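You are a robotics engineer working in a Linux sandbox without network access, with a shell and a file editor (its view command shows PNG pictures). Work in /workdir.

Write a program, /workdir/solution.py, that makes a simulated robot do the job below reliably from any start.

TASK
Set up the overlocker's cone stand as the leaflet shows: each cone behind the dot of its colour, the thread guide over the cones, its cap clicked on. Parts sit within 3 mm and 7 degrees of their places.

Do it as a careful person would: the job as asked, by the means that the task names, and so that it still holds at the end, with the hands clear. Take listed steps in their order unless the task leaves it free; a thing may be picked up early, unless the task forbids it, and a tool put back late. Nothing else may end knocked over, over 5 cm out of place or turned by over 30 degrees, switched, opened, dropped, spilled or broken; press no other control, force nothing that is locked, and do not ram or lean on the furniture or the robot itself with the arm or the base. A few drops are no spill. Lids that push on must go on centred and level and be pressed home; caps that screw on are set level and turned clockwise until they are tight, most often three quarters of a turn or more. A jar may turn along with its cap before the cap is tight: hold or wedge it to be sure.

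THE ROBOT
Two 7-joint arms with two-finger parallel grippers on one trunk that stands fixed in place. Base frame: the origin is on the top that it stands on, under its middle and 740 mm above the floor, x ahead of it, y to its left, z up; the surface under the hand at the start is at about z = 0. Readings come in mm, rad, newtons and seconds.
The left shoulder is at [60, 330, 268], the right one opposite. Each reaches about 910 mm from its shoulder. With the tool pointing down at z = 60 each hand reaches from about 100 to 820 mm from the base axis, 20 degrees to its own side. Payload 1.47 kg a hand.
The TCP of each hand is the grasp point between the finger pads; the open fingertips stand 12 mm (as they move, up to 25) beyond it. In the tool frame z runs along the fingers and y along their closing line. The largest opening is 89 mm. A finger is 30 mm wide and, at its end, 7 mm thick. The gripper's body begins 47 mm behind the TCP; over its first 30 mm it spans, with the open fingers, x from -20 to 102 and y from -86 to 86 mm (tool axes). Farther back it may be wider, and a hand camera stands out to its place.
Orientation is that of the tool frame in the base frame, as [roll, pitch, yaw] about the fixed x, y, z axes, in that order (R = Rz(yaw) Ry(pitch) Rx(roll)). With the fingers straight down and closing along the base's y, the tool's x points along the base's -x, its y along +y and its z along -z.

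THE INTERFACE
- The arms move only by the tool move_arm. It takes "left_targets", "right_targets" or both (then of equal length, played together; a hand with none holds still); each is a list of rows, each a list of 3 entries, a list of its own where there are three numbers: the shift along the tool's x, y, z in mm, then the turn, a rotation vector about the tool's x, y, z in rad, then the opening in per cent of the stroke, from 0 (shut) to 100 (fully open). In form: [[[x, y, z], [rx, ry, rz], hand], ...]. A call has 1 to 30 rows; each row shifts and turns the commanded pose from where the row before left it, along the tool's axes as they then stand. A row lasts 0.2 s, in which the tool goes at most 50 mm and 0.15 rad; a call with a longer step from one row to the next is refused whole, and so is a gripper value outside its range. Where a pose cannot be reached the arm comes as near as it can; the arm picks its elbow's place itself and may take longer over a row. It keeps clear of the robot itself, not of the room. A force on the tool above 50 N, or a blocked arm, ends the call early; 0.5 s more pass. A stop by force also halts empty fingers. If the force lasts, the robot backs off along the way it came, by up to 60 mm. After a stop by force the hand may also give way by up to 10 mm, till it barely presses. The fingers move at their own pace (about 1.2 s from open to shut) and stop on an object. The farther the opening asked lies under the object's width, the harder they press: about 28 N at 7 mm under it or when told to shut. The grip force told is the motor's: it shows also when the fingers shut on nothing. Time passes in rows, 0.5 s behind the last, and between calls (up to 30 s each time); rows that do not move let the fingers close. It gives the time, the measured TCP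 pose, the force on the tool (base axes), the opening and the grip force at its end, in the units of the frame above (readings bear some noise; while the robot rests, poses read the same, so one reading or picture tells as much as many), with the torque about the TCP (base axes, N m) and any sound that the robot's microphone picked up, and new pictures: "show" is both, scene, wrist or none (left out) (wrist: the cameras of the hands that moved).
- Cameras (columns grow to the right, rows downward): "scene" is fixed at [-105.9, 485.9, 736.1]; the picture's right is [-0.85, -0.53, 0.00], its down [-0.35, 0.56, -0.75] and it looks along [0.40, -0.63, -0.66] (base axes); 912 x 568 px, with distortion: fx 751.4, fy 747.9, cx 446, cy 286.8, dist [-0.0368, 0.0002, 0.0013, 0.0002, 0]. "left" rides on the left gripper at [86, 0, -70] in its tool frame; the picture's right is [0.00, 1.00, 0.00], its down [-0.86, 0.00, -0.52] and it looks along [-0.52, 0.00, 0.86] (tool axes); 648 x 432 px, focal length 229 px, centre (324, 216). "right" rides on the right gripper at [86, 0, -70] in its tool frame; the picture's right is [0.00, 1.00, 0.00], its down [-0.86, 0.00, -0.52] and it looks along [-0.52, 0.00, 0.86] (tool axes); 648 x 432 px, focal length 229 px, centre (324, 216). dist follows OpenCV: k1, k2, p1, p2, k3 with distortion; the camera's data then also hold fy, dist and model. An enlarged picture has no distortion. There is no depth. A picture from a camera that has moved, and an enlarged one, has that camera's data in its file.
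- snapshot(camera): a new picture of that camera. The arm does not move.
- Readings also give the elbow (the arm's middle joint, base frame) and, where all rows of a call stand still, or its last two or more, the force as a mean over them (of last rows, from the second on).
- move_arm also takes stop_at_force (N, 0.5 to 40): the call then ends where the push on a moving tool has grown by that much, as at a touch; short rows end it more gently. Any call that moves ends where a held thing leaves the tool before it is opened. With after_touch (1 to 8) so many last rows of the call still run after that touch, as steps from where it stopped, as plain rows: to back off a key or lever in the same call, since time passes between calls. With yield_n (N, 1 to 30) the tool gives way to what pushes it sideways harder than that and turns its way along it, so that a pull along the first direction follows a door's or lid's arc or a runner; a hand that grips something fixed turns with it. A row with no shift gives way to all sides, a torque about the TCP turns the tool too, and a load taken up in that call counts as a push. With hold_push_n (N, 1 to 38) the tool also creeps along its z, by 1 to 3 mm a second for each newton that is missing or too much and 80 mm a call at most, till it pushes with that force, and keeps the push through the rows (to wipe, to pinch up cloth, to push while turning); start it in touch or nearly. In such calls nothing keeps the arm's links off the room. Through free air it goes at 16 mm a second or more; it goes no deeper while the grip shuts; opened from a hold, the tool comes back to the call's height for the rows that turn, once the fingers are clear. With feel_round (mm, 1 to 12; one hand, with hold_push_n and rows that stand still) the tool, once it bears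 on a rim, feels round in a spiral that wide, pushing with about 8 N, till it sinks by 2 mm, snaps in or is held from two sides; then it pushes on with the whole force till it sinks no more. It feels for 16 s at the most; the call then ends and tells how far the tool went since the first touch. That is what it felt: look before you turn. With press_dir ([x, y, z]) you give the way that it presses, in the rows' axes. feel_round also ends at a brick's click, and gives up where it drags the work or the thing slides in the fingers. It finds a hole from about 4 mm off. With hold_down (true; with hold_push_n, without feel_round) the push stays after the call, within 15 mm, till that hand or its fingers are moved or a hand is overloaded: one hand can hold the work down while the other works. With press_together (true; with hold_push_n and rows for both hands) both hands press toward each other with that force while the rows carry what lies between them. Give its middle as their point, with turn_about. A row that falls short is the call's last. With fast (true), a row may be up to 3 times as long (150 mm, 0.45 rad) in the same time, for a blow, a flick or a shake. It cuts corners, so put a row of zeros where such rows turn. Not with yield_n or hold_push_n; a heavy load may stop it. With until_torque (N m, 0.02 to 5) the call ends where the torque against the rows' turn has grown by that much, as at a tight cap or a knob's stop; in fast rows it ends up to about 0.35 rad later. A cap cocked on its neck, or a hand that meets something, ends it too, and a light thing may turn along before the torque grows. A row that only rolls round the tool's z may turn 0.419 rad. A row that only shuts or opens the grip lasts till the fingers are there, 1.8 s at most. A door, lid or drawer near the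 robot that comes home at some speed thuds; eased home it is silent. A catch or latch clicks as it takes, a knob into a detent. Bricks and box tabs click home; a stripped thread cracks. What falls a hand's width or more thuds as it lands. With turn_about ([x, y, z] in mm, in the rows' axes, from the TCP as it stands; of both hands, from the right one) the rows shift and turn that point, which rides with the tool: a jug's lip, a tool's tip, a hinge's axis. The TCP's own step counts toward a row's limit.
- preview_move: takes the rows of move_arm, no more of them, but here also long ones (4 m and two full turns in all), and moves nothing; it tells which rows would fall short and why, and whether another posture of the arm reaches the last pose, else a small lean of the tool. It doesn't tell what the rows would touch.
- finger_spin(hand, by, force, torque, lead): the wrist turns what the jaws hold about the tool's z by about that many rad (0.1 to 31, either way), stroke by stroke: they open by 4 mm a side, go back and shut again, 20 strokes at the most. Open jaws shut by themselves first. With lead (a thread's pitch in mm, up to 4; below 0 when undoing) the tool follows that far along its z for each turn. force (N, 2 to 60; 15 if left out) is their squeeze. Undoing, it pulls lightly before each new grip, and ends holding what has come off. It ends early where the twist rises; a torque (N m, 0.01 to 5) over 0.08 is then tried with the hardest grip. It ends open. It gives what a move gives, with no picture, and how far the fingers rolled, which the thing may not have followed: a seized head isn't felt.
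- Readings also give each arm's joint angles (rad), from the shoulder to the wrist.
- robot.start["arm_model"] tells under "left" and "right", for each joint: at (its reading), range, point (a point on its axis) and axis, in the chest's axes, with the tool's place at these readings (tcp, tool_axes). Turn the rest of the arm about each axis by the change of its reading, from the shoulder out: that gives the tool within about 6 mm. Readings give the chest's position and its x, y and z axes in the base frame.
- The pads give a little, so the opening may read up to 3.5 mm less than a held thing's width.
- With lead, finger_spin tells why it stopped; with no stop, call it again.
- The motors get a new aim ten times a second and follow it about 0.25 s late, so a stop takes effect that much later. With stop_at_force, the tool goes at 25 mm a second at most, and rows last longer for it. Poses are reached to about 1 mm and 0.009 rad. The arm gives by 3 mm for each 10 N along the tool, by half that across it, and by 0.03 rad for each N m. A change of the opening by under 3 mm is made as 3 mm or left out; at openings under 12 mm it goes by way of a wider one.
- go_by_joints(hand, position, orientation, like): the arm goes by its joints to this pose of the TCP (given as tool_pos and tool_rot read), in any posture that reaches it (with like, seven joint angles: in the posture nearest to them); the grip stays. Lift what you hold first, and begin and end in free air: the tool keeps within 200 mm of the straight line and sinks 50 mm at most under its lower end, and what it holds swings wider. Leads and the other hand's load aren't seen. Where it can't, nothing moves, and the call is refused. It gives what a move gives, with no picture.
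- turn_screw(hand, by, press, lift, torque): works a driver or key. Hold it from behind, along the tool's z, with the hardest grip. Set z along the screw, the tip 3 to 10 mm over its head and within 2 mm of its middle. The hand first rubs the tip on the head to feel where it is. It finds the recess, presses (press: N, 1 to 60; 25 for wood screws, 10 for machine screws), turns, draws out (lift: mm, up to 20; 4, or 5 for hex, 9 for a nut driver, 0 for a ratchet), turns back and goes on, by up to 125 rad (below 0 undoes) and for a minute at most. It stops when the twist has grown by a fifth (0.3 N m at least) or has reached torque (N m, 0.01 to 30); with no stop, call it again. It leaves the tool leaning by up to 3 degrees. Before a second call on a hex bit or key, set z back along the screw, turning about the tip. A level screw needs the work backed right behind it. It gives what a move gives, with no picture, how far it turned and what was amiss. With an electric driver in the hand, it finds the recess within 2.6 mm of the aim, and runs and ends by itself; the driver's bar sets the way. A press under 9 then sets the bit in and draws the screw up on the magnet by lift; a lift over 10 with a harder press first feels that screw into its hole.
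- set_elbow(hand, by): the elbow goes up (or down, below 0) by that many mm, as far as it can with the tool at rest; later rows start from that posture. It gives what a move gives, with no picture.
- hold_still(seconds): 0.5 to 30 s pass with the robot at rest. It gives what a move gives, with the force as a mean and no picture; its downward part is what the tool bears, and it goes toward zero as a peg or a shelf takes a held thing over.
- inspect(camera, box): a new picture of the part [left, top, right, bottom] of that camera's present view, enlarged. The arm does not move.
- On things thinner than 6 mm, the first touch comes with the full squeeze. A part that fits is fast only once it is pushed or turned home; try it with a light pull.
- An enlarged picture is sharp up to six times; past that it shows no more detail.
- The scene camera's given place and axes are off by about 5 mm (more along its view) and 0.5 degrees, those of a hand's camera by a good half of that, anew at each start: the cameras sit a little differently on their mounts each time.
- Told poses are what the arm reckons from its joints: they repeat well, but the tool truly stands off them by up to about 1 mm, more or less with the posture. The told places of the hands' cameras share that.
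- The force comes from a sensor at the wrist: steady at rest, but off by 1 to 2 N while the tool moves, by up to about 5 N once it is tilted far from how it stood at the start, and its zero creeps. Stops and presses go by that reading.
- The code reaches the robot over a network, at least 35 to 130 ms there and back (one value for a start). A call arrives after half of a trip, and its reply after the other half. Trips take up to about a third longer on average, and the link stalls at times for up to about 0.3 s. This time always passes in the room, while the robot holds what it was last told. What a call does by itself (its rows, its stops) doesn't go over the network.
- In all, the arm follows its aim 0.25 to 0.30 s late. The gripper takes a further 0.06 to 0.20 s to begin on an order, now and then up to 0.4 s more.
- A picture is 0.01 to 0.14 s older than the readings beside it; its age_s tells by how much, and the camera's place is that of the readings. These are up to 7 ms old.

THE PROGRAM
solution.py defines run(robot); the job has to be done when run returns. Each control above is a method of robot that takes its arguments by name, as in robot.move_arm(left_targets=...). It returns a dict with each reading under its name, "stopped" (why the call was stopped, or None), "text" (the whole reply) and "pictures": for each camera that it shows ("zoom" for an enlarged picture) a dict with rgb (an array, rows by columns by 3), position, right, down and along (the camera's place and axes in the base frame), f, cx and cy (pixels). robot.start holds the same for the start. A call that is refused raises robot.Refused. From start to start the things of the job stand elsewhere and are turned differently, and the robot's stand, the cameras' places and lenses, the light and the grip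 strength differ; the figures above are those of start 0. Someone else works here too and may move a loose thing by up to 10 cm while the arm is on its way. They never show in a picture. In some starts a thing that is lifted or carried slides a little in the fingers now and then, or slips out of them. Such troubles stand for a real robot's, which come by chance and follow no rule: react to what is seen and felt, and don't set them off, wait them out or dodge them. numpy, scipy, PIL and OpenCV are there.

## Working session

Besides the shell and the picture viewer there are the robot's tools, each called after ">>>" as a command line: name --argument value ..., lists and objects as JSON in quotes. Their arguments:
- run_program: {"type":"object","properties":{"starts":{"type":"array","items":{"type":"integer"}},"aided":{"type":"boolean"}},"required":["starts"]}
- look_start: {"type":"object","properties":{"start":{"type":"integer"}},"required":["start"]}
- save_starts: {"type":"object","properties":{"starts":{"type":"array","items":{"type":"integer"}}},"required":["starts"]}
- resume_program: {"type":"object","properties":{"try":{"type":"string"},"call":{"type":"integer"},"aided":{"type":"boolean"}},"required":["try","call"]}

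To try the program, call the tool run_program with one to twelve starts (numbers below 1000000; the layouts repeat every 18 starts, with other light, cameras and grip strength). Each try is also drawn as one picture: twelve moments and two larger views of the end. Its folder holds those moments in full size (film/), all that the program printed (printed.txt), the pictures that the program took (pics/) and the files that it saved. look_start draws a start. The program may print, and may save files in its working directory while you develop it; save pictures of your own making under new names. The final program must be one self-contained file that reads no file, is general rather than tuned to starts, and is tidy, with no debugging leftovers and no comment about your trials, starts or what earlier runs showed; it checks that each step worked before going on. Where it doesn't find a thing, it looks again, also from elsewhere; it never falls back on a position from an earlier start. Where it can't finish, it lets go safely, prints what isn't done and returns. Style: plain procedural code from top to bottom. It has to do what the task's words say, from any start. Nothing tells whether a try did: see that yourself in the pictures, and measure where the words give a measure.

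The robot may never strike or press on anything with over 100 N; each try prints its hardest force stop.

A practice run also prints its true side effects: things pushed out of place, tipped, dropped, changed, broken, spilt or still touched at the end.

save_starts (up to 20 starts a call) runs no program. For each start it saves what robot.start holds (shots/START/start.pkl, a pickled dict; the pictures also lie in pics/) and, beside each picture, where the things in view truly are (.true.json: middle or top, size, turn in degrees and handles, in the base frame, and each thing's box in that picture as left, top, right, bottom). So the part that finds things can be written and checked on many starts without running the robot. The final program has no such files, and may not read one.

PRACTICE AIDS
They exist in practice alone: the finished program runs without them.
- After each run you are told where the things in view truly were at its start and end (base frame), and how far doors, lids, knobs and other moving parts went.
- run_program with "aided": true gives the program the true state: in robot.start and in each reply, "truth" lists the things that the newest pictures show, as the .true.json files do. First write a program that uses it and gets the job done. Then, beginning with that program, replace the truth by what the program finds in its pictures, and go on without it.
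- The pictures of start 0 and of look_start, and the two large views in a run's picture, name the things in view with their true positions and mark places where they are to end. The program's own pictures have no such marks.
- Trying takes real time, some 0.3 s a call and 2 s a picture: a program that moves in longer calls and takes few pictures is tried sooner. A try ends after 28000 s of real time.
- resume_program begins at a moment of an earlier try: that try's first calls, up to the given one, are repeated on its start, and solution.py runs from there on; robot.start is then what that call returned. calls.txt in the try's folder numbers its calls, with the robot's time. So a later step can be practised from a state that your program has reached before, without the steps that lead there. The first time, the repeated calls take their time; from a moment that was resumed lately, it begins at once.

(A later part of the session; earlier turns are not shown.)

```bash
cd /workdir; cat src/a_parts.py src/b_motion.py
```

```text
"""Sets up the overlocker's cone stand in the order of its leaflet.

Every part goes through the same round: find it with a hand camera, measure it from close by,
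take it, measure it in the fingers, measure its seat, ease it in by feel, and look at the result.
Lengths are in mm and angles in rad. A pose is a 4 x 4 matrix in the base frame; a part's own
frame has its origin in the middle of its foot and z along its axis.
"""
from types import SimpleNamespace

import cv2
import numpy as np
from scipy.optimize import least_squares
from scipy.spatial.transform import Rotation


class Mishap(Exception):
    """A move or a check went wrong; the step is taken up again from a fresh look."""


# ---------------------------------------------------------------- poses

def shift(x=0.0, y=0.0, z=0.0):
    pose = np.eye(4)
    pose[:3, 3] = x, y, z
    return pose


def turn(x=0.0, y=0.0, z=0.0):
    pose = np.eye(4)
    pose[:3, :3] = cv2.Rodrigues(np.array([x, y, z], float))[0]
    return pose


def inverse(pose):
    return np.linalg.inv(pose)


def moved(pose, points):
    return np.asarray(points, float) @ pose[:3, :3].T + pose[:3, 3]


def unit(vector):
    return vector / (np.linalg.norm(vector, axis=-1, keepdims=True) + 1e-9)


def wrapped(angle):
    return (angle + np.pi) % (2 * np.pi) - np.pi


def apart(one, other):
    """The level distance between two poses."""
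    return np.linalg.norm(one[:2, 3] - other[:2, 3])


def lean(pose):
    return np.arccos(np.clip(pose[2, 2], -1, 1))


def heading(pose):
    return np.arctan2(-pose[0, 1], pose[1, 1])


# ---------------------------------------------------------------- the parts

def disc(radius, z, x=0.0, y=0.0):
    angles = np.linspace(0, 2 * np.pi, 40, endpoint=False)
    return np.c_[x + radius * np.cos(angles), y + radius * np.sin(angles), np.full(40, z)]


def oblong(length, width, z, x=0.0, y=0.0):
    corners = np.array([[1, 1], [-1, 1], [-1, -1], [1, -1]]) * [length / 2, width / 2] + [x, y]
    return np.c_[corners, np.full(4, z)]


def turned(*profile):
    """A convex round body from (radius, height) pairs."""
    return [disc(radius, z) for radius, z in profile]


def block(length, width, bottom, top, x=0.0, y=0.0):
    return [oblong(length, width, bottom, x, y), oblong(length, width, top, x, y)]


MAT = 9.0                                   # thickness of the cutting mat
PLATE = 22.0                                # thickness of the stand's base plate
SLOTS = (-114.0, -38.0, 38.0, 114.0)        # the pins' places along the plate
DOT = -40.0                                 # from a pin to its coloured dot
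SOCKET = 50.0                               # from the row of pins to the mast
RACK = (-78.0, -26.0, 26.0, 78.0)           # the pins' places along their rack
COLOURS = ('red', 'blue', 'green', 'yellow')

# Each shape is a list of convex bodies from the bottom up, each with the edges on its top face.
SHAPES = {
    'plate': [(block(90, 304, 0, PLATE, -9),
               [disc(4.3, PLATE, 0, y) for y in SLOTS] + [disc(7, PLATE, DOT, y) for y in SLOTS]),
              (block(35, 35, 0, 40, SOCKET), [oblong(35, 35, 40, SOCKET), oblong(14.6, 14.6, 40, SOCKET)])],
    'rack': [(block(28, 200, 0, 21), [oblong(28, 200, 21)])],
    'block': [(block(28, 28, 0, 23), [oblong(28, 28, 23)])],
    'pin': [(turned((3, 0), (4, 1.5), (4, 98.5), (3, 100)), [disc(3, 100)])],
    'felt': [(turned((27, 0), (27, 10)), [disc(27, 10), disc(4.75, 10)])],
    'holder': [(turned((21, 0), (16.8, 33), (13, 38)), [disc(13, 38), disc(4.75, 38)])],
    'cone': [(turned((26.4, 0), (29, 15), (21.5, 98), (18.3, 104)), []),
             (turned((12, 104), (12, 112)), [disc(12, 112), disc(9, 112)])],
    'thick mast': [(block(14, 14, 0, 135), []),
                   (block(18, 18, 135, 165), [oblong(18, 18, 165), oblong(10.6, 10.6, 165)])],
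    'thin mast': [(block(10, 10, 0, 85), []),
                  (block(18, 18, 85, 89), [oblong(18, 18, 89)]),
                  (block(10, 10, 89, 102), []),
                  (turned((4, 102), (4, 112), (2.65, 114)), [disc(2.65, 114)])],
    'guide': [(block(14, 248, 2, 10, -50), [oblong(14, 248, 10, -50)]),
              (block(32, 13, 2, 10, -27), []),
              (block(22, 22, 0, 14), [oblong(22, 22, 14), oblong(10.6, 10.6, 14)])],
    'cap': [(turned((12, 0), (12, 18), (10, 20)), [disc(10, 20)])],
}

# How a part is handled. height: its length; sides: in how many ways it fits (0 if it is round);
# tips: where on it the fingertips go; width: what it measures there; wide and squeeze: the openings
# before and in the grip; depth: how far it slides from the mouth of its seat to the bottom;
# short: how far above the bottom it is let go; gap: from how high the seat shows past it.
HANDLING = {
    'pin': SimpleNamespace(height=100, sides=0, tips=56, width=8, wide=30, squeeze=0,
                           depth=18, short=0, gap=30),
    'felt': SimpleNamespace(height=10, sides=0, tips=2.5, width=50, wide=68, squeeze=49,
                            depth=82, short=14, gap=55),
    'holder': SimpleNamespace(height=38, sides=0, tips=14, width=38, wide=56, squeeze=0,
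                              depth=72, short=0, gap=50),
    'cone': SimpleNamespace(height=112, sides=0, tips=76, width=46, wide=62, squeeze=0,
                            depth=72, short=0, gap=85),
    'thick mast': SimpleNamespace(height=165, sides=4, tips=137, width=18, wide=40, squeeze=0,
                                  depth=31.7, short=0, gap=60),
    'thin mast': SimpleNamespace(height=114, sides=4, tips=92, width=10, wide=32, squeeze=0,
                                 depth=27, short=0, gap=45),
    'guide': SimpleNamespace(height=14, sides=1, tips=2, width=22, wide=44, squeeze=0,
                             depth=25, short=0, gap=45),
    'cap': SimpleNamespace(height=20, sides=0, tips=5, width=24, wide=42, squeeze=0,
                           depth=11, short=0, gap=35),
}
STANDS_ALONE = ('felt', 'holder', 'cone', 'cap')


def thing(kind, pose, colour=None):
    return SimpleNamespace(kind=kind, pose=pose, colour=colour)


def forget(job, item):
    job.things = [other for other in job.things if other is not item]


def along_edges(ring, spacing):
    """Points along a closed line, at most about `spacing` from each other."""
    ends = np.roll(ring, -1, axis=0)
    counts = np.ceil(np.linalg.norm(ends - ring, axis=1) / spacing).astype(int)
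    return np.vstack([np.linspace(a, b, n, endpoint=False) for a, b, n in zip(ring, ends, counts)])


def skin(kind):
    """Points all over a shape's sides, for keeping clear of it."""
    points = []
    for rings, _ in SHAPES[kind]:
        for low, high in zip(rings, rings[1:]):
            for ring in np.linspace(low, high, 2 + int((high[0, 2] - low[0, 2]) / 12)):
                points.append(along_edges(ring, 8) if len(ring) == 4 else ring[::2])
    return np.vstack(points)


SKINS = {kind: skin(kind) for kind in SHAPES}


# ---------------------------------------------------------------- moving the arms

SHOULDERS = {'left': np.array([60.0, 330.0, 268.0]), 'right': np.array([60.0, -330.0, 268.0])}
OUTWARD = {'left': 1, 'right': -1}
UPPER_ARM, FOREARM, WRIST_OFFSET, HAND_LENGTH = 297.7, 351.2, 76.0, 247.0
STROKE = 89.2
DOWN = turn(y=np.pi)                        # fingers straight down, closing along the base's y


def fingertips(opening):
    """How far the fingertips stand beyond the TCP."""
    return np.sqrt(55 ** 2 - (opening / 2 - 8.2) ** 2) - 30


def bearing(hand, pose):
    return np.arctan2(pose[1, 3] - SHOULDERS[hand][1], pose[0, 3] - SHOULDERS[hand][0])


def radius(hand, pose):
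    return np.linalg.norm(pose[:2, 3] - SHOULDERS[hand][:2])


def around(hand, angle, distance, z, twist):
    """A downward tool pose given about the arm's own axis; twist 0 has the camera on the inside."""
    return shift(*SHOULDERS[hand][:2], z) @ turn(z=angle) @ shift(distance) @ turn(z=twist) @ DOWN


def posture(hand, tool, flipped):
    """The arm with its elbow up at this tool pose, or None if it is too near a limit there.

    With the wrist flipped over, the hand gets close to the arm's own base but less far out.
    """
    axis = tool[:3, 2]
    back = tool[:3, 3] - HAND_LENGTH * axis - SHOULDERS[hand]
    forearm = unit(back * [1, 1, 0])
    for _ in range(5):
        wrist = back + (1 if flipped else -1) * WRIST_OFFSET * unit(forearm - forearm @ axis * axis)
        span = np.linalg.norm(wrist)
        if not 172 < span < 632:
            return None
        q1 = np.arctan2(wrist[1], wrist[0])
        q2 = (np.arctan2(np.hypot(*wrist[:2]), wrist[2]) - 0.1773
              - np.arccos((UPPER_ARM ** 2 + span ** 2 - FOREARM ** 2) / (2 * UPPER_ARM * span)))
        q4 = np.arccos((span ** 2 - UPPER_ARM ** 2 - FOREARM ** 2) / (2 * UPPER_ARM * FOREARM)) + 0.4
        frame = (turn(z=q1) @ turn(y=q2 + q4))[:3, :3]
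        forearm = frame[:, 2]
    rest = frame.T @ tool[:3, :3] * [-1, -1, 1]
    mirror = -OUTWARD[hand]
    q5 = mirror * np.arctan2(rest[1, 2], rest[0, 2])
    q6 = np.arccos(np.clip(rest[2, 2], -1, 1))
    q7 = mirror * np.arctan2(rest[2, 1], -rest[2, 0])
    if flipped:
        if not -1.2 < q5 < 0.25 or q6 > 1.6:
            return None
        q5, q6, q7 = min(q5 + np.pi, 2.85), -q6, wrapped(q7 + np.pi)
    if abs(q7) > (2.75 if flipped else 2.85) or abs(q5) > 2.85 or not 0.4 < abs(q6) < 2.6 or abs(q1) > 2.6:
        return None
    return SimpleNamespace(angles=[mirror * q1, q2, 0, q4, q5, q6, q7], span=span,
                           wrist=wrist + SHOULDERS[hand], forearm=forearm)


def tool_pose(job, hand):
    pose = shift(*job.now[hand + '_tool_pos'])
    pose[:3, :3] = Rotation.from_euler('xyz', job.now[hand + '_tool_rot']).as_matrix()
    return pose


def command(job, hand, control, /, **arguments):
    """Runs one control that moves an arm, and returns why it stopped early ('' if it did not)."""
    try:
        job.now = control(**arguments)
    except job.robot.Refused as refusal:
        raise Mishap(f'the {hand} arm cannot go there') from refusal
    stopped = job.now['stopped'] or ''
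    job.heard += ' ' + str(job.now.get('heard', ''))
    job.aim[hand] = tool_pose(job, hand)
    if 'left the tool' in stopped:
        raise Mishap('it slipped out of the fingers')
    if 'out of reach' in job.now['text']:
        raise Mishap(f'the {hand} arm fell short')
    return stopped


def rows_to(job, hand, goal, step):
    """Equal rows that lead straight from the commanded pose to the goal."""
    start = job.aim[hand]
    way = start[:3, :3].T @ (goal[:3, 3] - start[:3, 3])
    spin = Rotation.from_matrix(start[:3, :3].T @ goal[:3, :3]).as_rotvec()
    count = 1 + int(max(np.linalg.norm(way) / step, np.linalg.norm(spin) / 0.14))
    return [[(turn(*spin * i / count)[:3, :3].T @ way / count).tolist(), (spin / count).tolist(),
             min(100.0, job.opening[hand] / STROKE * 100)] for i in range(count)]


def line(job, hand, goal, step=45, touch=None):
    """Moves straight to the goal. With `touch` (N) it ends at a contact, and then returns True."""
    start = job.aim[hand]
    rows = rows_to(job, hand, goal, step)
    guard = {'stop_at_force': touch} if touch else {}
    for first in range(0, len(rows), 30):
        stopped = command(job, hand, job.robot.move_arm, **{hand + '_targets': rows[first:first + 30]}, **guard)
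        if stopped and not touch:
            raise Mishap('the hand met something on its way')
        if stopped:
            if "row's line" in stopped:
                way = unit(goal[:3, 3] - start[:3, 3])
                reached = start[:3, 3] + way * ((job.aim[hand][:3, 3] - start[:3, 3]) @ way)
                job.aim[hand] = shift(*reached - goal[:3, 3]) @ goal
            return True
    if np.linalg.norm(job.aim[hand][:3, 3] - goal[:3, 3]) < 2.5:
        job.aim[hand] = goal
    return False


def in_reach(job, hand, goal):
    rows = rows_to(job, hand, goal, 45)
    return 'every row is in reach' in job.robot.preview_move(**{hand + '_targets': rows})['text']


def set_fingers(job, hand, opening):
    aim = job.aim[hand]
    job.opening[hand] = opening
    line(job, hand, aim)
    job.aim[hand] = aim


def press(job, hand, force, seconds=1.2, **options):
    rows = rows_to(job, hand, job.aim[hand], 1) * round(seconds / 0.2)
    return command(job, hand, job.robot.move_arm, **{hand + '_targets': rows}, hold_push_n=force, **options)


def swing(job, hand, goal, flipped):
    """Goes to a pose in free air by the joints, which also puts the elbow back up."""
    arm = posture(hand, goal, flipped)
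    if arm is None:
        raise Mishap(f'the {hand} arm cannot go there')
    stopped = command(job, hand, job.robot.go_by_joints, hand=hand, position=goal[:3, 3].tolist(),
                      orientation=Rotation.from_matrix(goal[:3, :3]).as_euler('xyz').tolist(),
                      like=[float(angle) for angle in arm.angles])
    if stopped:
        raise Mishap('the arm met something on its way')
    job.aim[hand] = goal


def is_flipped(job, hand):
    return job.now[hand + '_joint angles'][5] < 0


def raised(job, tool, hang=25.0):
    """The tool drawn back along its axis till what hangs under it passes over everything."""
    return tool @ shift(z=(job.tallest + 55 + hang - tool[2, 3]) / tool[2, 2])


def sideways(job, hand):
    """The nearer of the two twists that suit the wrist both ways round."""
    twist = wrapped(heading(job.aim[hand]) - bearing(hand, job.aim[hand]))
    return np.pi / 2 if twist > 0 else -np.pi / 2


def park(job, hand):
    swing(job, hand, around(hand, 1.3 * OUTWARD[hand], 330, 350, sideways(job, hand)), is_flipped(job, hand))


def travel(job, hand, goal, flipped):
    """Brings a raised hand to another raised pose, after the other arm has made way."""
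    for other in job.at_work - {hand}:
        park(job, other)
    job.at_work = {hand}
    if flipped != is_flipped(job, hand):
        open_air = around(hand, np.clip(bearing(hand, goal), -0.7, 0.7), 330, 370, sideways(job, hand))
        swing(job, hand, open_air, not flipped)
        swing(job, hand, open_air, flipped)
    swing(job, hand, goal, flipped)
```

```bash
cd /workdir; cat src/d_plan.py src/e_job.py
```

```text
# ---------------------------------------------------------------- choosing how to take and place a part

COLUMN = np.vstack([disc(1, z) for z in range(0, 331, 30)])


def take_stock(job):
    """Gathers the points that the hands keep clear of."""
    job.skins = [(item, moved(item.pose, SKINS[item.kind])) for item in job.things + job.built]
    job.tallest = max([points[:, 2].max() for _, points in job.skins] + [150.0])


def obstacles(job, hand, pose, without=None):
    """The points of everything near a pose, and those of the two arms' bases."""
    points = np.vstack([points for item, points in job.skins if item is not without] + [job.clutter])
    bases = np.vstack([COLUMN * [size, size, 1] + [*SHOULDERS[arm][:2], 0]
                       for arm in SHOULDERS for size in [62 if arm == hand else 125]])
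    return [group[np.linalg.norm(group[:, :2] - pose[:2, 3], axis=1) < 260] for group in (points, bases)]


def ground(job, points):
    """The height of the table or the mat under these points."""
    inside = np.abs(moved(inverse(job.mat), points)[:, :2]) < job.mat_size / 2
    return MAT * inside.all(axis=1)


def hand_clearances(tool, opening, tip, points):
    """The gaps between the points and the hand's pieces, each taken with all that lies behind it."""
    half = opening / 2
    # lowest x, highest x, half width in y, front z
    pieces = np.array([[-15, 15, half + 8, tip], [-15, 15, half + 15, tip - 8], [-18, 18, half + 28, -15],
                       [-18, 18, half + 44, -35], [-37, 102, 50, -47], [-56, 102, 55, -82]]).T[:, :, None]
    x, y, z = moved(inverse(tool), points).T
    outside = np.maximum([np.maximum(pieces[0] - x, x - pieces[1]), np.abs(y) - pieces[2], z - pieces[3]], 0)
    return np.linalg.norm(outside, axis=0).min(axis=1, initial=100)


def grips(kind, pitches):
    """Poses of the tool in a part's frame, with the hand leaning by each pitch about the closing line."""
    handling = HANDLING[kind]
    for pitch in pitches:
        aside = 11 * np.sign(pitch)
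        height = max(handling.tips, 2 + 4 * abs(np.tan(pitch)))
        grip = shift(z=height) @ turn(y=pitch) @ DOWN @ shift(aside, 0, -fingertips(handling.width))
        for spin in (0, np.pi) if handling.sides == 1 else (0,):
            yield abs(pitch), turn(z=spin) @ grip


def stances(job, hand, kind, pose, grip, hang, without=None):
    """The best way in each of the arm's two postures to hold a part that stands at this pose."""
    handling = HANDLING[kind]
    points, bases = obstacles(job, hand, pose, without)
    beside = points[np.linalg.norm(moved(inverse(pose), points)[:, :2], axis=1) > handling.width / 2 + 6]
    beside, tall = np.vstack([beside, bases]), points[points[:, 2] > 100]
    tip = fingertips(handling.width)
    corners = np.vstack([oblong(30, handling.width, tip), oblong(30, handling.width + 16, tip),
                         oblong(30, handling.wide + 16, fingertips(handling.wide))])
    best = {}
    for spin in np.linspace(0, 2 * np.pi, handling.sides or 36, endpoint=False):
        tool = pose @ turn(z=spin) @ grip
        tips = moved(tool, corners)
        if tool[2, 2] > -0.5 or (tips[:, 2] < ground(job, tips)).any():
            continue
        gaps = None
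        for flipped in (False, True):
            arm = posture(hand, tool, flipped)
            high = arm and posture(hand, raised(job, tool, hang), flipped)
            if not high:
                continue
            if gaps is None:
                gaps = hand_clearances(tool, handling.wide, tip, beside)
            joints = arm.wrist - np.outer([0, 70, 140], arm.forearm)
            room = np.r_[gaps, np.linalg.norm(tall[:, None] - joints, axis=2).min(initial=200) - 55]
            if room.min() < 2:
                continue
            roll = arm.angles[6]
            cost = (np.sum(12 / room) + flipped + (max(0, high.span - 560) / 20) ** 2
                    + (max(0, 200 - arm.span) / 12) ** 2 + (3 * max(0, abs(roll) - 2.2)) ** 2
                    + 0.2 * abs(roll - job.now[hand + '_joint angles'][6]))
            if any(name == hand and np.allclose(tool, other, atol=0.3) for name, other in job.barred):
                cost += 50
            if flipped not in best or cost < best[flipped].cost:
                best[flipped] = SimpleNamespace(cost=cost, tool=tool, spin=spin, flipped=flipped)
    return list(best.values())


def hang_of(grip):
    return max(25.0, grip[2, 3])


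def plan_part(job, items, seat):
    """The cheapest plan to bring one of these like things to the seat, or None.

    A thing that can only be taken askew, or only by a hand that does not reach the seat, gets a plan
    without a `put`: it is first set down somewhere better.
    """
    take_stock(job)
    kind, plans = items[0].kind, []
    for pitches in [(0.0,), (0.3, -0.3, 0.55, -0.55, 0.8, -0.8)][:2 if kind in STANDS_ALONE else 1]:
        for hand in SHOULDERS:
            for pitch, grip in grips(kind, pitches):
                rest = seat @ shift(z=HANDLING[kind].short)
                puts = [] if pitch else stances(job, hand, kind, rest, grip, hang_of(grip))
                for item in items if puts or kind in STANDS_ALONE else []:
                    for take in stances(job, hand, kind, item.pose, grip, hang_of(grip), item):
                        cost = (take.cost + 20 * pitch + 6 * (job.at_work != {hand})
                                + 5 * (take.flipped != is_flipped(job, hand)))
                        for put in puts or [None]:
                            onward = put.cost + 6 * (put.flipped != take.flipped) if put else 40
                            plans.append(SimpleNamespace(cost=cost + onward, item=item, hand=hand,
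                                                         grip=grip, take=take, put=put))
        if plans and min(plan.cost for plan in plans) < 60:
            break
    return min(plans, key=lambda plan: plan.cost, default=None)


def free_spot(job, plan, seat):
    """A clear place on the mat to set the held part down, and the stance for it."""
    take_stock(job)
    length, width = job.mat_size / 2 - 40
    spots = moved(job.mat, [[x, y, 0] for x in np.arange(-length, length, 15) for y in np.arange(-width, width, 15)])
    points = np.vstack([points for _, points in job.skins])[::3]
    room = np.array([np.linalg.norm(points[:, :2] - spot[:2], axis=1).min() for spot in spots])
    score = np.minimum(room, 80)
    for hand in (plan.hand, min(SHOULDERS, key=lambda name: radius(name, seat))):
        score = score - 0.25 * np.maximum(np.abs(np.linalg.norm(spots[:, :2] - SHOULDERS[hand][:2], axis=1) - 370) - 90, 0)
    for index in [i for i in np.argsort(-score) if room[i] > 36][:25]:
        spot = shift(*spots[index])
        options = stances(job, plan.hand, plan.item.kind, spot, plan.grip, hang_of(plan.grip))
        if options:
            return spot, min(options, key=lambda put: put.cost + 6 * (put.flipped != plan.take.flipped))
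    raise Mishap('there is no room to set it down')


# ---------------------------------------------------------------- taking and placing a part

def is_holding(job, hand, kind):
    return (job.now[hand + '_gripper_force'] > 1.5
            and abs(job.now[hand + '_grip_width'] - HANDLING[kind].width) < 5.5)


def take(job, plan, seat):
    """Looks at the part again and again on the way to it, and lifts it.

    Returns the plan that was followed, or None if the looks call for another approach.
    """
    hand, item = plan.hand, plan.item
    handling = HANDLING[item.kind]
    job.opening[hand] = handling.wide
    travel(job, hand, raised(job, plan.take.tool), plan.take.flipped)
    expected = item.pose
    look_again(job, hand)
    if apart(item.pose, expected) > 15:
        return None
    above = shift(z=plan.grip[2, 3] - handling.height - 55)
    if not in_reach(job, hand, plan.take.tool):
        job.barred.append((hand, plan.take.tool))
        return None
    line(job, hand, plan.take.tool @ above)
    if not measure_loose(job, hand, item):
        forget(job, item)
        raise Mishap('it is not where it was seen')
    fresh = plan_part(job, [item], seat)
    if (fresh is None or fresh.hand != hand or fresh.take.flipped != plan.take.flipped
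            or lean(inverse(plan.take.tool) @ fresh.take.tool) > 0.1
            or abs(wrapped(heading(fresh.take.tool) - heading(plan.take.tool))) > 0.4):
        line(job, hand, raised(job, job.aim[hand]))
        return None
    tool = fresh.take.tool
    line(job, hand, tool @ shift(z=handling.tips - handling.height - 12))
    if line(job, hand, tool, step=5, touch=6):
        raise Mishap('the fingers met something on the way down')
    set_fingers(job, hand, handling.squeeze if fresh.put else max(0, handling.squeeze - 3))
    if not is_holding(job, hand, item.kind):
        raise Mishap('the fingers did not close on it')
    forget(job, item)
    job.held = hand
    if line(job, hand, tool @ shift(z=-28), step=5, touch=12):
        raise Mishap('it does not come free')
    line(job, hand, raised(job, tool, hang_of(fresh.grip)))
    return fresh


def let_go(job, hand, kind):
    set_fingers(job, hand, HANDLING[kind].wide)
    job.held = None


def set_down(job, plan, seat):
    """Stands the held part on a clear piece of the mat, from where it can be taken squarely."""
    hand = plan.hand
    spot, put = free_spot(job, plan, seat)
    travel(job, hand, raised(job, put.tool, hang_of(plan.grip)), put.flipped)
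    line(job, hand, put.tool @ shift(z=-20))
    line(job, hand, shift(z=-1) @ put.tool, step=2.5, touch=4)
    let_go(job, hand, plan.item.kind)
    job.things.append(thing(plan.item.kind, spot, plan.item.colour))
    take_stock(job)
    line(job, hand, raised(job, job.aim[hand]))


def ease_in(job, hand, kind, seat, grip):
    """Lowers the held part into its seat by feel. Returns whether it went all the way."""
    handling = HANDLING[kind]
    mouth, bottom = handling.depth, handling.short

    def height():
        return (inverse(seat) @ tool_pose(job, hand) @ inverse(grip))[2, 3]

    def lower(to, step):
        way = seat[:3, 2] * (to - (inverse(seat) @ job.aim[hand] @ inverse(grip))[2, 3])
        return line(job, hand, shift(*way) @ job.aim[hand], step, touch=5)

    line(job, hand, seat @ shift(z=mouth + 6) @ grip)
    if lower(mouth - 5, 1.5) and height() > mouth - 4:
        press(job, hand, 9, feel_round=4)
        if height() > mouth - 2.5:
            return False
    for _ in range(4):
        if height() < bottom + 10 or not lower(bottom + 6, 5):
            if not lower(bottom if bottom else -3, 2):
                return True
        if height() < bottom + 3:
            return True
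        press(job, hand, 10, seconds=0.8, yield_n=2)
    return height() < bottom + 3


def click_on(job, hand, seat):
    """Presses the cap till it snaps: in the fingers first, then harder with the shut fingertips."""
    job.heard = ''
    press(job, hand, 16, seconds=1.6)
    let_go(job, hand, 'cap')
    if 'snap' not in job.heard:
        top = seat @ shift(z=HANDLING['cap'].height + fingertips(0)) @ turn(z=heading(job.aim[hand]) - heading(seat)) @ DOWN
        line(job, hand, top @ shift(z=-40))
        set_fingers(job, hand, 0)
        line(job, hand, top @ shift(z=-12))
        line(job, hand, top @ shift(z=3), step=1.5, touch=4)
        press(job, hand, 34, seconds=2)
    return 'snap' in job.heard


def put_in(job, plan, slot):
    """Carries the held part to its seat, fits it, lets go, and looks whether it sits there."""
    hand, kind, put = plan.hand, plan.item.kind, plan.put
    handling = HANDLING[kind]
    travel(job, hand, raised(job, put.tool, hang_of(plan.grip)), put.flipped)
    for _ in range(3):
        # The guide's arm would hide the mast from the camera, so that look is from one side.
        aside = 35 if kind == 'guide' else 0
        seat = seat_of(job, kind, slot) @ turn(z=put.spin)
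        line(job, hand, seat @ shift(0, aside, handling.depth + handling.gap) @ plan.grip)
        measure_seat(job, hand, kind, slot)
        grip = measure_grip(job, hand, plan)
        seat = seat_of(job, kind, slot) @ turn(z=put.spin)
        if aside:
            line(job, hand, seat @ shift(z=handling.depth + 25) @ grip)
        if ease_in(job, hand, kind, seat, grip):
            break
    else:
        raise Mishap('it does not go into its seat')
    clicked = click_on(job, hand, seat) if kind == 'cap' else let_go(job, hand, kind) is None
    placed = thing(kind, seat_of(job, kind, slot), plan.item.colour)
    top = placed.pose[2, 3] + max(handling.height, handling.depth)
    line(job, hand, job.aim[hand] @ shift(z=job.aim[hand][2, 3] - top - 65))
    if not sits(job, hand, placed):
        raise Mishap('it does not sit in its place')
    job.built.append(placed)
    job.fitted[kind, slot] = placed
    take_stock(job)
    line(job, hand, raised(job, job.aim[hand]))
    if not clicked:
        print('The cap sits on its stud, but no click was heard.')


def seat_of(job, kind, slot):
    """Where a part's foot belongs, by what it rests on."""
    if kind == 'pin':
        return job.plate.pose @ shift(0, SLOTS[slot], PLATE - 18)
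    if kind == 'felt':
        return job.fitted['pin', slot].pose @ shift(z=18)
    if kind in ('holder', 'cone'):
        return job.fitted['pin', slot].pose @ shift(z=28)
    if kind == 'thick mast':
        return job.plate.pose @ shift(SOCKET, 0, 8.3)
    if kind == 'thin mast':
        return job.fitted['thick mast', 0].pose @ shift(z=138)
    if kind == 'guide':
        return job.fitted['thin mast', 0].pose @ shift(z=89)
    return job.fitted['guide', 0].pose @ shift(z=14)


def back_off(job, kind):
    """After a mishap: frees the working hand and takes it up out of the way."""
    for hand in job.at_work:
        job.aim[hand] = tool_pose(job, hand)
        if job.now[hand + '_grip_width'] < HANDLING[kind].wide - 4:
            let_go(job, hand, kind)
        job.held = None
        high = raised(job, job.aim[hand])
        if high[2, 3] > job.aim[hand][2, 3]:
            line(job, hand, high)


def fit_part(job, kind, slot):
    """Gets one part into its place, trying afresh after each mishap. Returns whether it is there."""
    colour = job.dots[slot] if kind == 'cone' else None
    surveys = 0
    for _ in range(14):
        try:
            seat = seat_of(job, kind, slot)
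            items = [item for item in job.things if item.kind == kind and item.colour == colour]
            plan = plan_part(job, items, seat) if items else None
            if plan is None:
                surveys += 1
                if surveys > 3:
                    return False
                survey(job, surveys)
                continue
            plan = take(job, plan, seat)
            if plan and plan.put:
                put_in(job, plan, slot)
                return True
            if plan:
                set_down(job, plan, seat)
        except Mishap as mishap:
            print(f'{kind} {slot + 1}: {mishap}')
            back_off(job, kind)
    return False


STEPS = ([(kind, slot) for kind in ('pin', 'felt', 'holder', 'cone') for slot in range(4)]
         + [(kind, 0) for kind in ('thick mast', 'thin mast', 'guide', 'cap')])


def run(robot):
    job = SimpleNamespace(robot=robot, now=robot.start, heard='', at_work=set(SHOULDERS), held=None,
                          things=[], built=[], fitted={}, barred=[], tallest=180.0, clutter=np.zeros((0, 3)),
                          opening={hand: STROKE for hand in SHOULDERS},
                          mounts={hand: np.eye(4) for hand in SHOULDERS})
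    job.aim = {hand: tool_pose(job, hand) for hand in SHOULDERS}
    get_bearings(job)
    for index, (kind, slot) in enumerate(STEPS):
        if not fit_part(job, kind, slot):
            print('Not done:', ', '.join(f'{kind} {slot + 1}' for kind, slot in STEPS[index:]))
            break
    for hand in job.at_work:
        park(job, hand)
```

```bash
cd /workdir; cat src/c_stub.py src/z_dev.py build.sh
```

```text
# ---- aided stand-ins (dev only)
import pickle,time
REC=[]; NAMES={'spool pin':'pin','felt cushion':'felt','cone holder':'holder','thick mast':'thick mast','thin mast':'thin mast','thread guide':'guide','mast cap':'cap'}
CAMERA=shift(86,0,-70); CAMERA[:3,:3]=np.array([[0,1,0],[-0.8554,0,-0.518],[-0.518,0,0.8554]]).T
def keep(job,hand,reply,tag,**more):
    pic=dict(reply['pictures'].get('zoom') or reply['pictures'][hand]); n=len(REC)
    cv2.imwrite(f'p{n:03d}.png',pic.pop('rgb')[...,::-1])
    REC.append(dict(pic=pic,hand=hand,tag=tag,tool=tool_pose(job,hand),w=job.now[hand+'_grip_width'],truth=reply.get('truth',[]),**more))
    pickle.dump(REC,open('rec.pkl','wb'))
    return from_truth(job,reply.get('truth',[]))
def from_truth(job,truth):
    out=[]
    for t in truth:
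        kind=NAMES.get(t['name'],'cone' if 'overlock cone' in t['name'] else None)
        if not kind: continue
        c=np.array(t['centre']); R=np.eye(4)
        if t['tilt']>3 and hasattr(job,'mat'):
            q=moved(inverse(job.mat),[c])[0,:2]; k=np.argmax(np.abs(q)-job.mat_size/2); d=np.zeros(2); d[k]=np.sign(q[k])
            R=turn(z=np.arctan2(d[1],d[0]))@turn(y=np.radians(t['tilt']))
        T=shift(*c)@R@shift(23 if kind=='guide' else 0,0,-HANDLING[kind].height/2)
        if kind in('thick mast',) and abs(T[2,3]-9.5)<.1: T[2,3]=9
        o=thing(kind,T,t['name'].split()[0] if kind=='cone' else None); o.tilt=t['tilt']; out.append(o)
    return out
def wide(job,hand,tag): return keep(job,hand,job.robot.snapshot(camera=hand),tag)
def close_up(job,hand,points,margin,tag,**more):
    c=moved(inverse(tool_pose(job,hand)@CAMERA),points); uv=228.8*c[:,:2]/c[:,2:]+[324,216]; m=228.8*margin/c[:,2].mean()
    lo,hi=uv.min(0)-m,uv.max(0)+m; half=min(216,max(36,(hi-lo)[1]/2,(hi-lo)[0]/3))*np.array([1.5,1]); mid=np.clip((lo+hi)/2,half,[648,432]-half)
    return keep(job,hand,job.robot.inspect(camera=hand,box=[int(v) for v in (*(mid-half),*(mid+half))]),tag,**more)
def head(kind,pose,n):
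    s=SKINS[kind]; return moved(pose,s[s[:,2]>=s[:,2].max()-n])
def merge(job,found):
    for f in found:
        if f.tilt>40 or any(b.kind==f.kind and apart(b.pose,f.pose)<15 for b in job.built): continue
        same=[t for t in job.things if t.kind==f.kind and t.colour==f.colour and (apart(t.pose,f.pose)<25 or f.kind not in('pin','felt','holder'))]
        if same:
            if apart(same[0].pose,f.pose)>3: print('MOVED',f.kind,same[0].pose[:3,3],f.pose[:3,3])
            same[0].pose=f.pose
        else: job.things.append(f); print('new',f.kind,f.pose[:3,3].round(),f.tilt)
def survey(job,n=0):
    for hand,angles in (('right',(-1.25,-.35,.55)),('left',(-.75,.15))):
        for a in angles:
            travel(job,hand,around(hand,a,380,340,np.pi),False)
            if job.opening[hand]<80: set_fingers(job,hand,STROKE)
            merge(job,wide(job,hand,'survey'))
            if n==0:
                for x in (-130,130): merge(job,close_up(job,hand,moved(around(hand,a,330,20,0),[[0,x,0]]),190,'survey2'))
def get_bearings(job):
    truth=job.robot.start['truth']; pins=[t['centre'] for t in truth if t['name']=='spool pin']
    x=pins[0][0]; y=[p[1] for p in pins]; y0=min((0,50,100,150,200,300),key=lambda d:sum(min(abs(v-d-17-52*k) for k in range(4)) for v in y))
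    job.plate=thing('plate',shift(x+25,y0-200,9)); job.mat=shift(x+97.5,y0-200,9); job.mat_size=np.array([265.,870]); job.dots=COLOURS
    job.built+=[job.plate,thing('rack',shift(x,y0+95,9)),thing('block',shift(x+175,y0-35,9)),thing('block',shift(x+125,y0-355,9))]
    job.clutter=np.array([[x+288+d,y0+v,30+2*d] for d in range(0,60,15) for v in range(-400,1,15)],float)
    survey(job)
    for hand in ('left','right'):
        y=min((-76,-38,0,38,76),key=lambda y:abs(radius(hand,job.plate.pose@shift(0,y))-400)); spot=job.plate.pose@shift(0,y); a=bearing(hand,spot)
        for dx,dy,z,tw in ((0,0,250,.6),(0,0,190,.6),(0,0,190,2.2),(0,0,250,3.14),(0,0,190,-2.2),(0,0,190,-.6),(40,-50*OUTWARD[hand],250,-1.5)):
            goal=shift(dx,dy,z-9)@spot@turn(z=a+tw)@DOWN
            if posture(hand,goal,False): travel(job,hand,goal,False); wide(job,hand,'cal')
            else: print('no cal pose',hand,dx,dy,z,tw)
        line(job,hand,shift(z=300-job.aim[hand][2,3])@job.aim[hand])
def look_again(job,hand): merge(job,wide(job,hand,'again'))
def measure_loose(job,hand,item):
    found=[f for f in close_up(job,hand,head(item.kind,item.pose,60 if item.kind in('pin','thick mast') else 120) if item.kind!='guide' else moved(item.pose,oblong(60,30,14,-15)),14,'loose',kind=item.kind,pose=item.pose,colour=item.colour) if f.kind==item.kind and apart(f.pose,item.pose)<25]
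    if found: item.pose=found[0].pose
    else: print('no truth in zoom',item.kind)
    return True if found or item.kind in('pin','guide','thin mast','thick mast') else False
def measure_seat(job,hand,kind,slot):
    seat=seat_of(job,kind,slot); h=HANDLING[kind]
    found=close_up(job,hand,moved(seat,np.vstack([disc(14,h.depth),disc(14,h.depth-(35 if kind in('cone','felt','holder') else 12))])),12,'seat',kind=kind,pose=seat)
    print('  seat truth',[(f.kind,f.pose[:3,3].round(1).tolist(),f.tilt) for f in found if apart(f.pose,seat)<40])
    if kind=='cap': job.fitted['guide',0].pose=job.plate.pose@shift(SOCKET-8,0,235.3)
def measure_grip(job,hand,plan):
    kind=plan.item.kind; T=tool_pose(job,hand)@inverse(plan.grip)
    found=close_up(job,hand,moved(T,SKINS[kind] if kind!='guide' else oblong(60,30,14,-15)),10,'grip',kind=kind,pose=T,colour=plan.item.colour)
    print('  grip truth',[((inverse(tool_pose(job,hand))@f.pose@shift(z=HANDLING[kind].height/2))[:3,3].round(1)-(inverse(plan.grip)@shift(z=HANDLING[kind].height/2))[:3,3],f.tilt) for f in found if f.kind==kind and np.linalg.norm(f.pose[:3,3]-T[:3,3])<40])
    return plan.grip
def sits(job,hand,placed):
    found=close_up(job,hand,head(placed.kind,placed.pose,60) if placed.kind!='guide' else moved(placed.pose,oblong(60,30,14,-15)),14,'sits',kind=placed.kind,pose=placed.pose,colour=placed.colour)
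    print('  sits truth',[((f.pose[:3,3]-placed.pose[:3,3]).round(1),f.tilt) for f in found if f.kind==placed.kind and apart(f.pose,placed.pose)<40])
    return True




# ---- dev wrapper
import builtins,traceback
_log=open('log.txt','w')
np.set_printoptions(precision=1,suppress=True,linewidth=200)
def print(*a): builtins.print(*a,file=_log,flush=True)
_KNOWN=('time','text','pictures','truth','arm_model','stopped')
class _Spy:
    def __init__(s,r): s.r=r; s.n=0; s.start=r.start; s.Refused=r.Refused
    def __getattr__(s,name):
        def f(**k):
            s.n+=1; h=k.get('hand') or k.get('camera') or ('left' if 'left_targets' in k else 'right')
            try: r=getattr(s.r,name)(**k)
            except s.r.Refused as e: print('#%d REFUSED'%s.n,name,str(e)[:200],k if name=='go_by_joints' else ''); raise
            if name=='preview_move':
                if 'every row' not in r['text']: print('#%d preview'%s.n,r['text'][:250])
            elif name not in('snapshot','inspect'):
                ex={a:b for a,b in r.items() if not a.startswith(('left_','right_','chest','right joints','left joints')) and a not in _KNOWN}
                opt={a:b for a,b in k.items() if a in('stop_at_force','hold_push_n','feel_round','yield_n')}
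                print('   #%d %.0fs %s %s'%(s.n,r['time'],h[0],'J' if name=='go_by_joints' else 'm'),np.array(r[h+'_tool_pos']),'F',np.array(r[h+'_contact_force']),'w',r[h+'_grip_width'],r[h+'_gripper_force'],list(opt.values()) or '',np.array(r[h+'_joint angles']) if name=='go_by_joints' else '',(r['stopped'] or '')[:90].replace('the force on the tool changed by as much as was asked','touch'),ex or '')
            return r
        return f
_run,_take,_fit=run,take,fit_part
def take(job,plan,seat):
    print(' take',plan.item.kind,plan.item.pose[:3,3],'lean %.2f'%lean(plan.item.pose),plan.hand,'cost %.0f'%plan.cost,'flip',plan.take.flipped,plan.put and plan.put.flipped,'toollean %.2f'%(np.pi-lean(plan.take.tool)))
    return _take(job,plan,seat)
def fit_part(job,kind,slot):
    print('==',kind,slot); return _fit(job,kind,slot)
def run(robot):
    try: _run(_Spy(robot))
    except Exception: print('CRASH',traceback.format_exc())
#!/bin/bash
cd /workdir/src
case $1 in
 stub) cat a_parts.py b_motion.py c_stub.py d_plan.py e_job.py z_dev.py > ../solution.py;;
 dev) cat a_parts.py b_motion.py c_vision.py d_plan.py e_job.py z_dev.py z_rec.py > ../solution.py;;
 final) cat a_parts.py b_motion.py c_vision.py d_plan.py e_job.py > ../solution.py;;
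esac
python3 -m py_compile ../solution.py && wc -l ../solution.py
```

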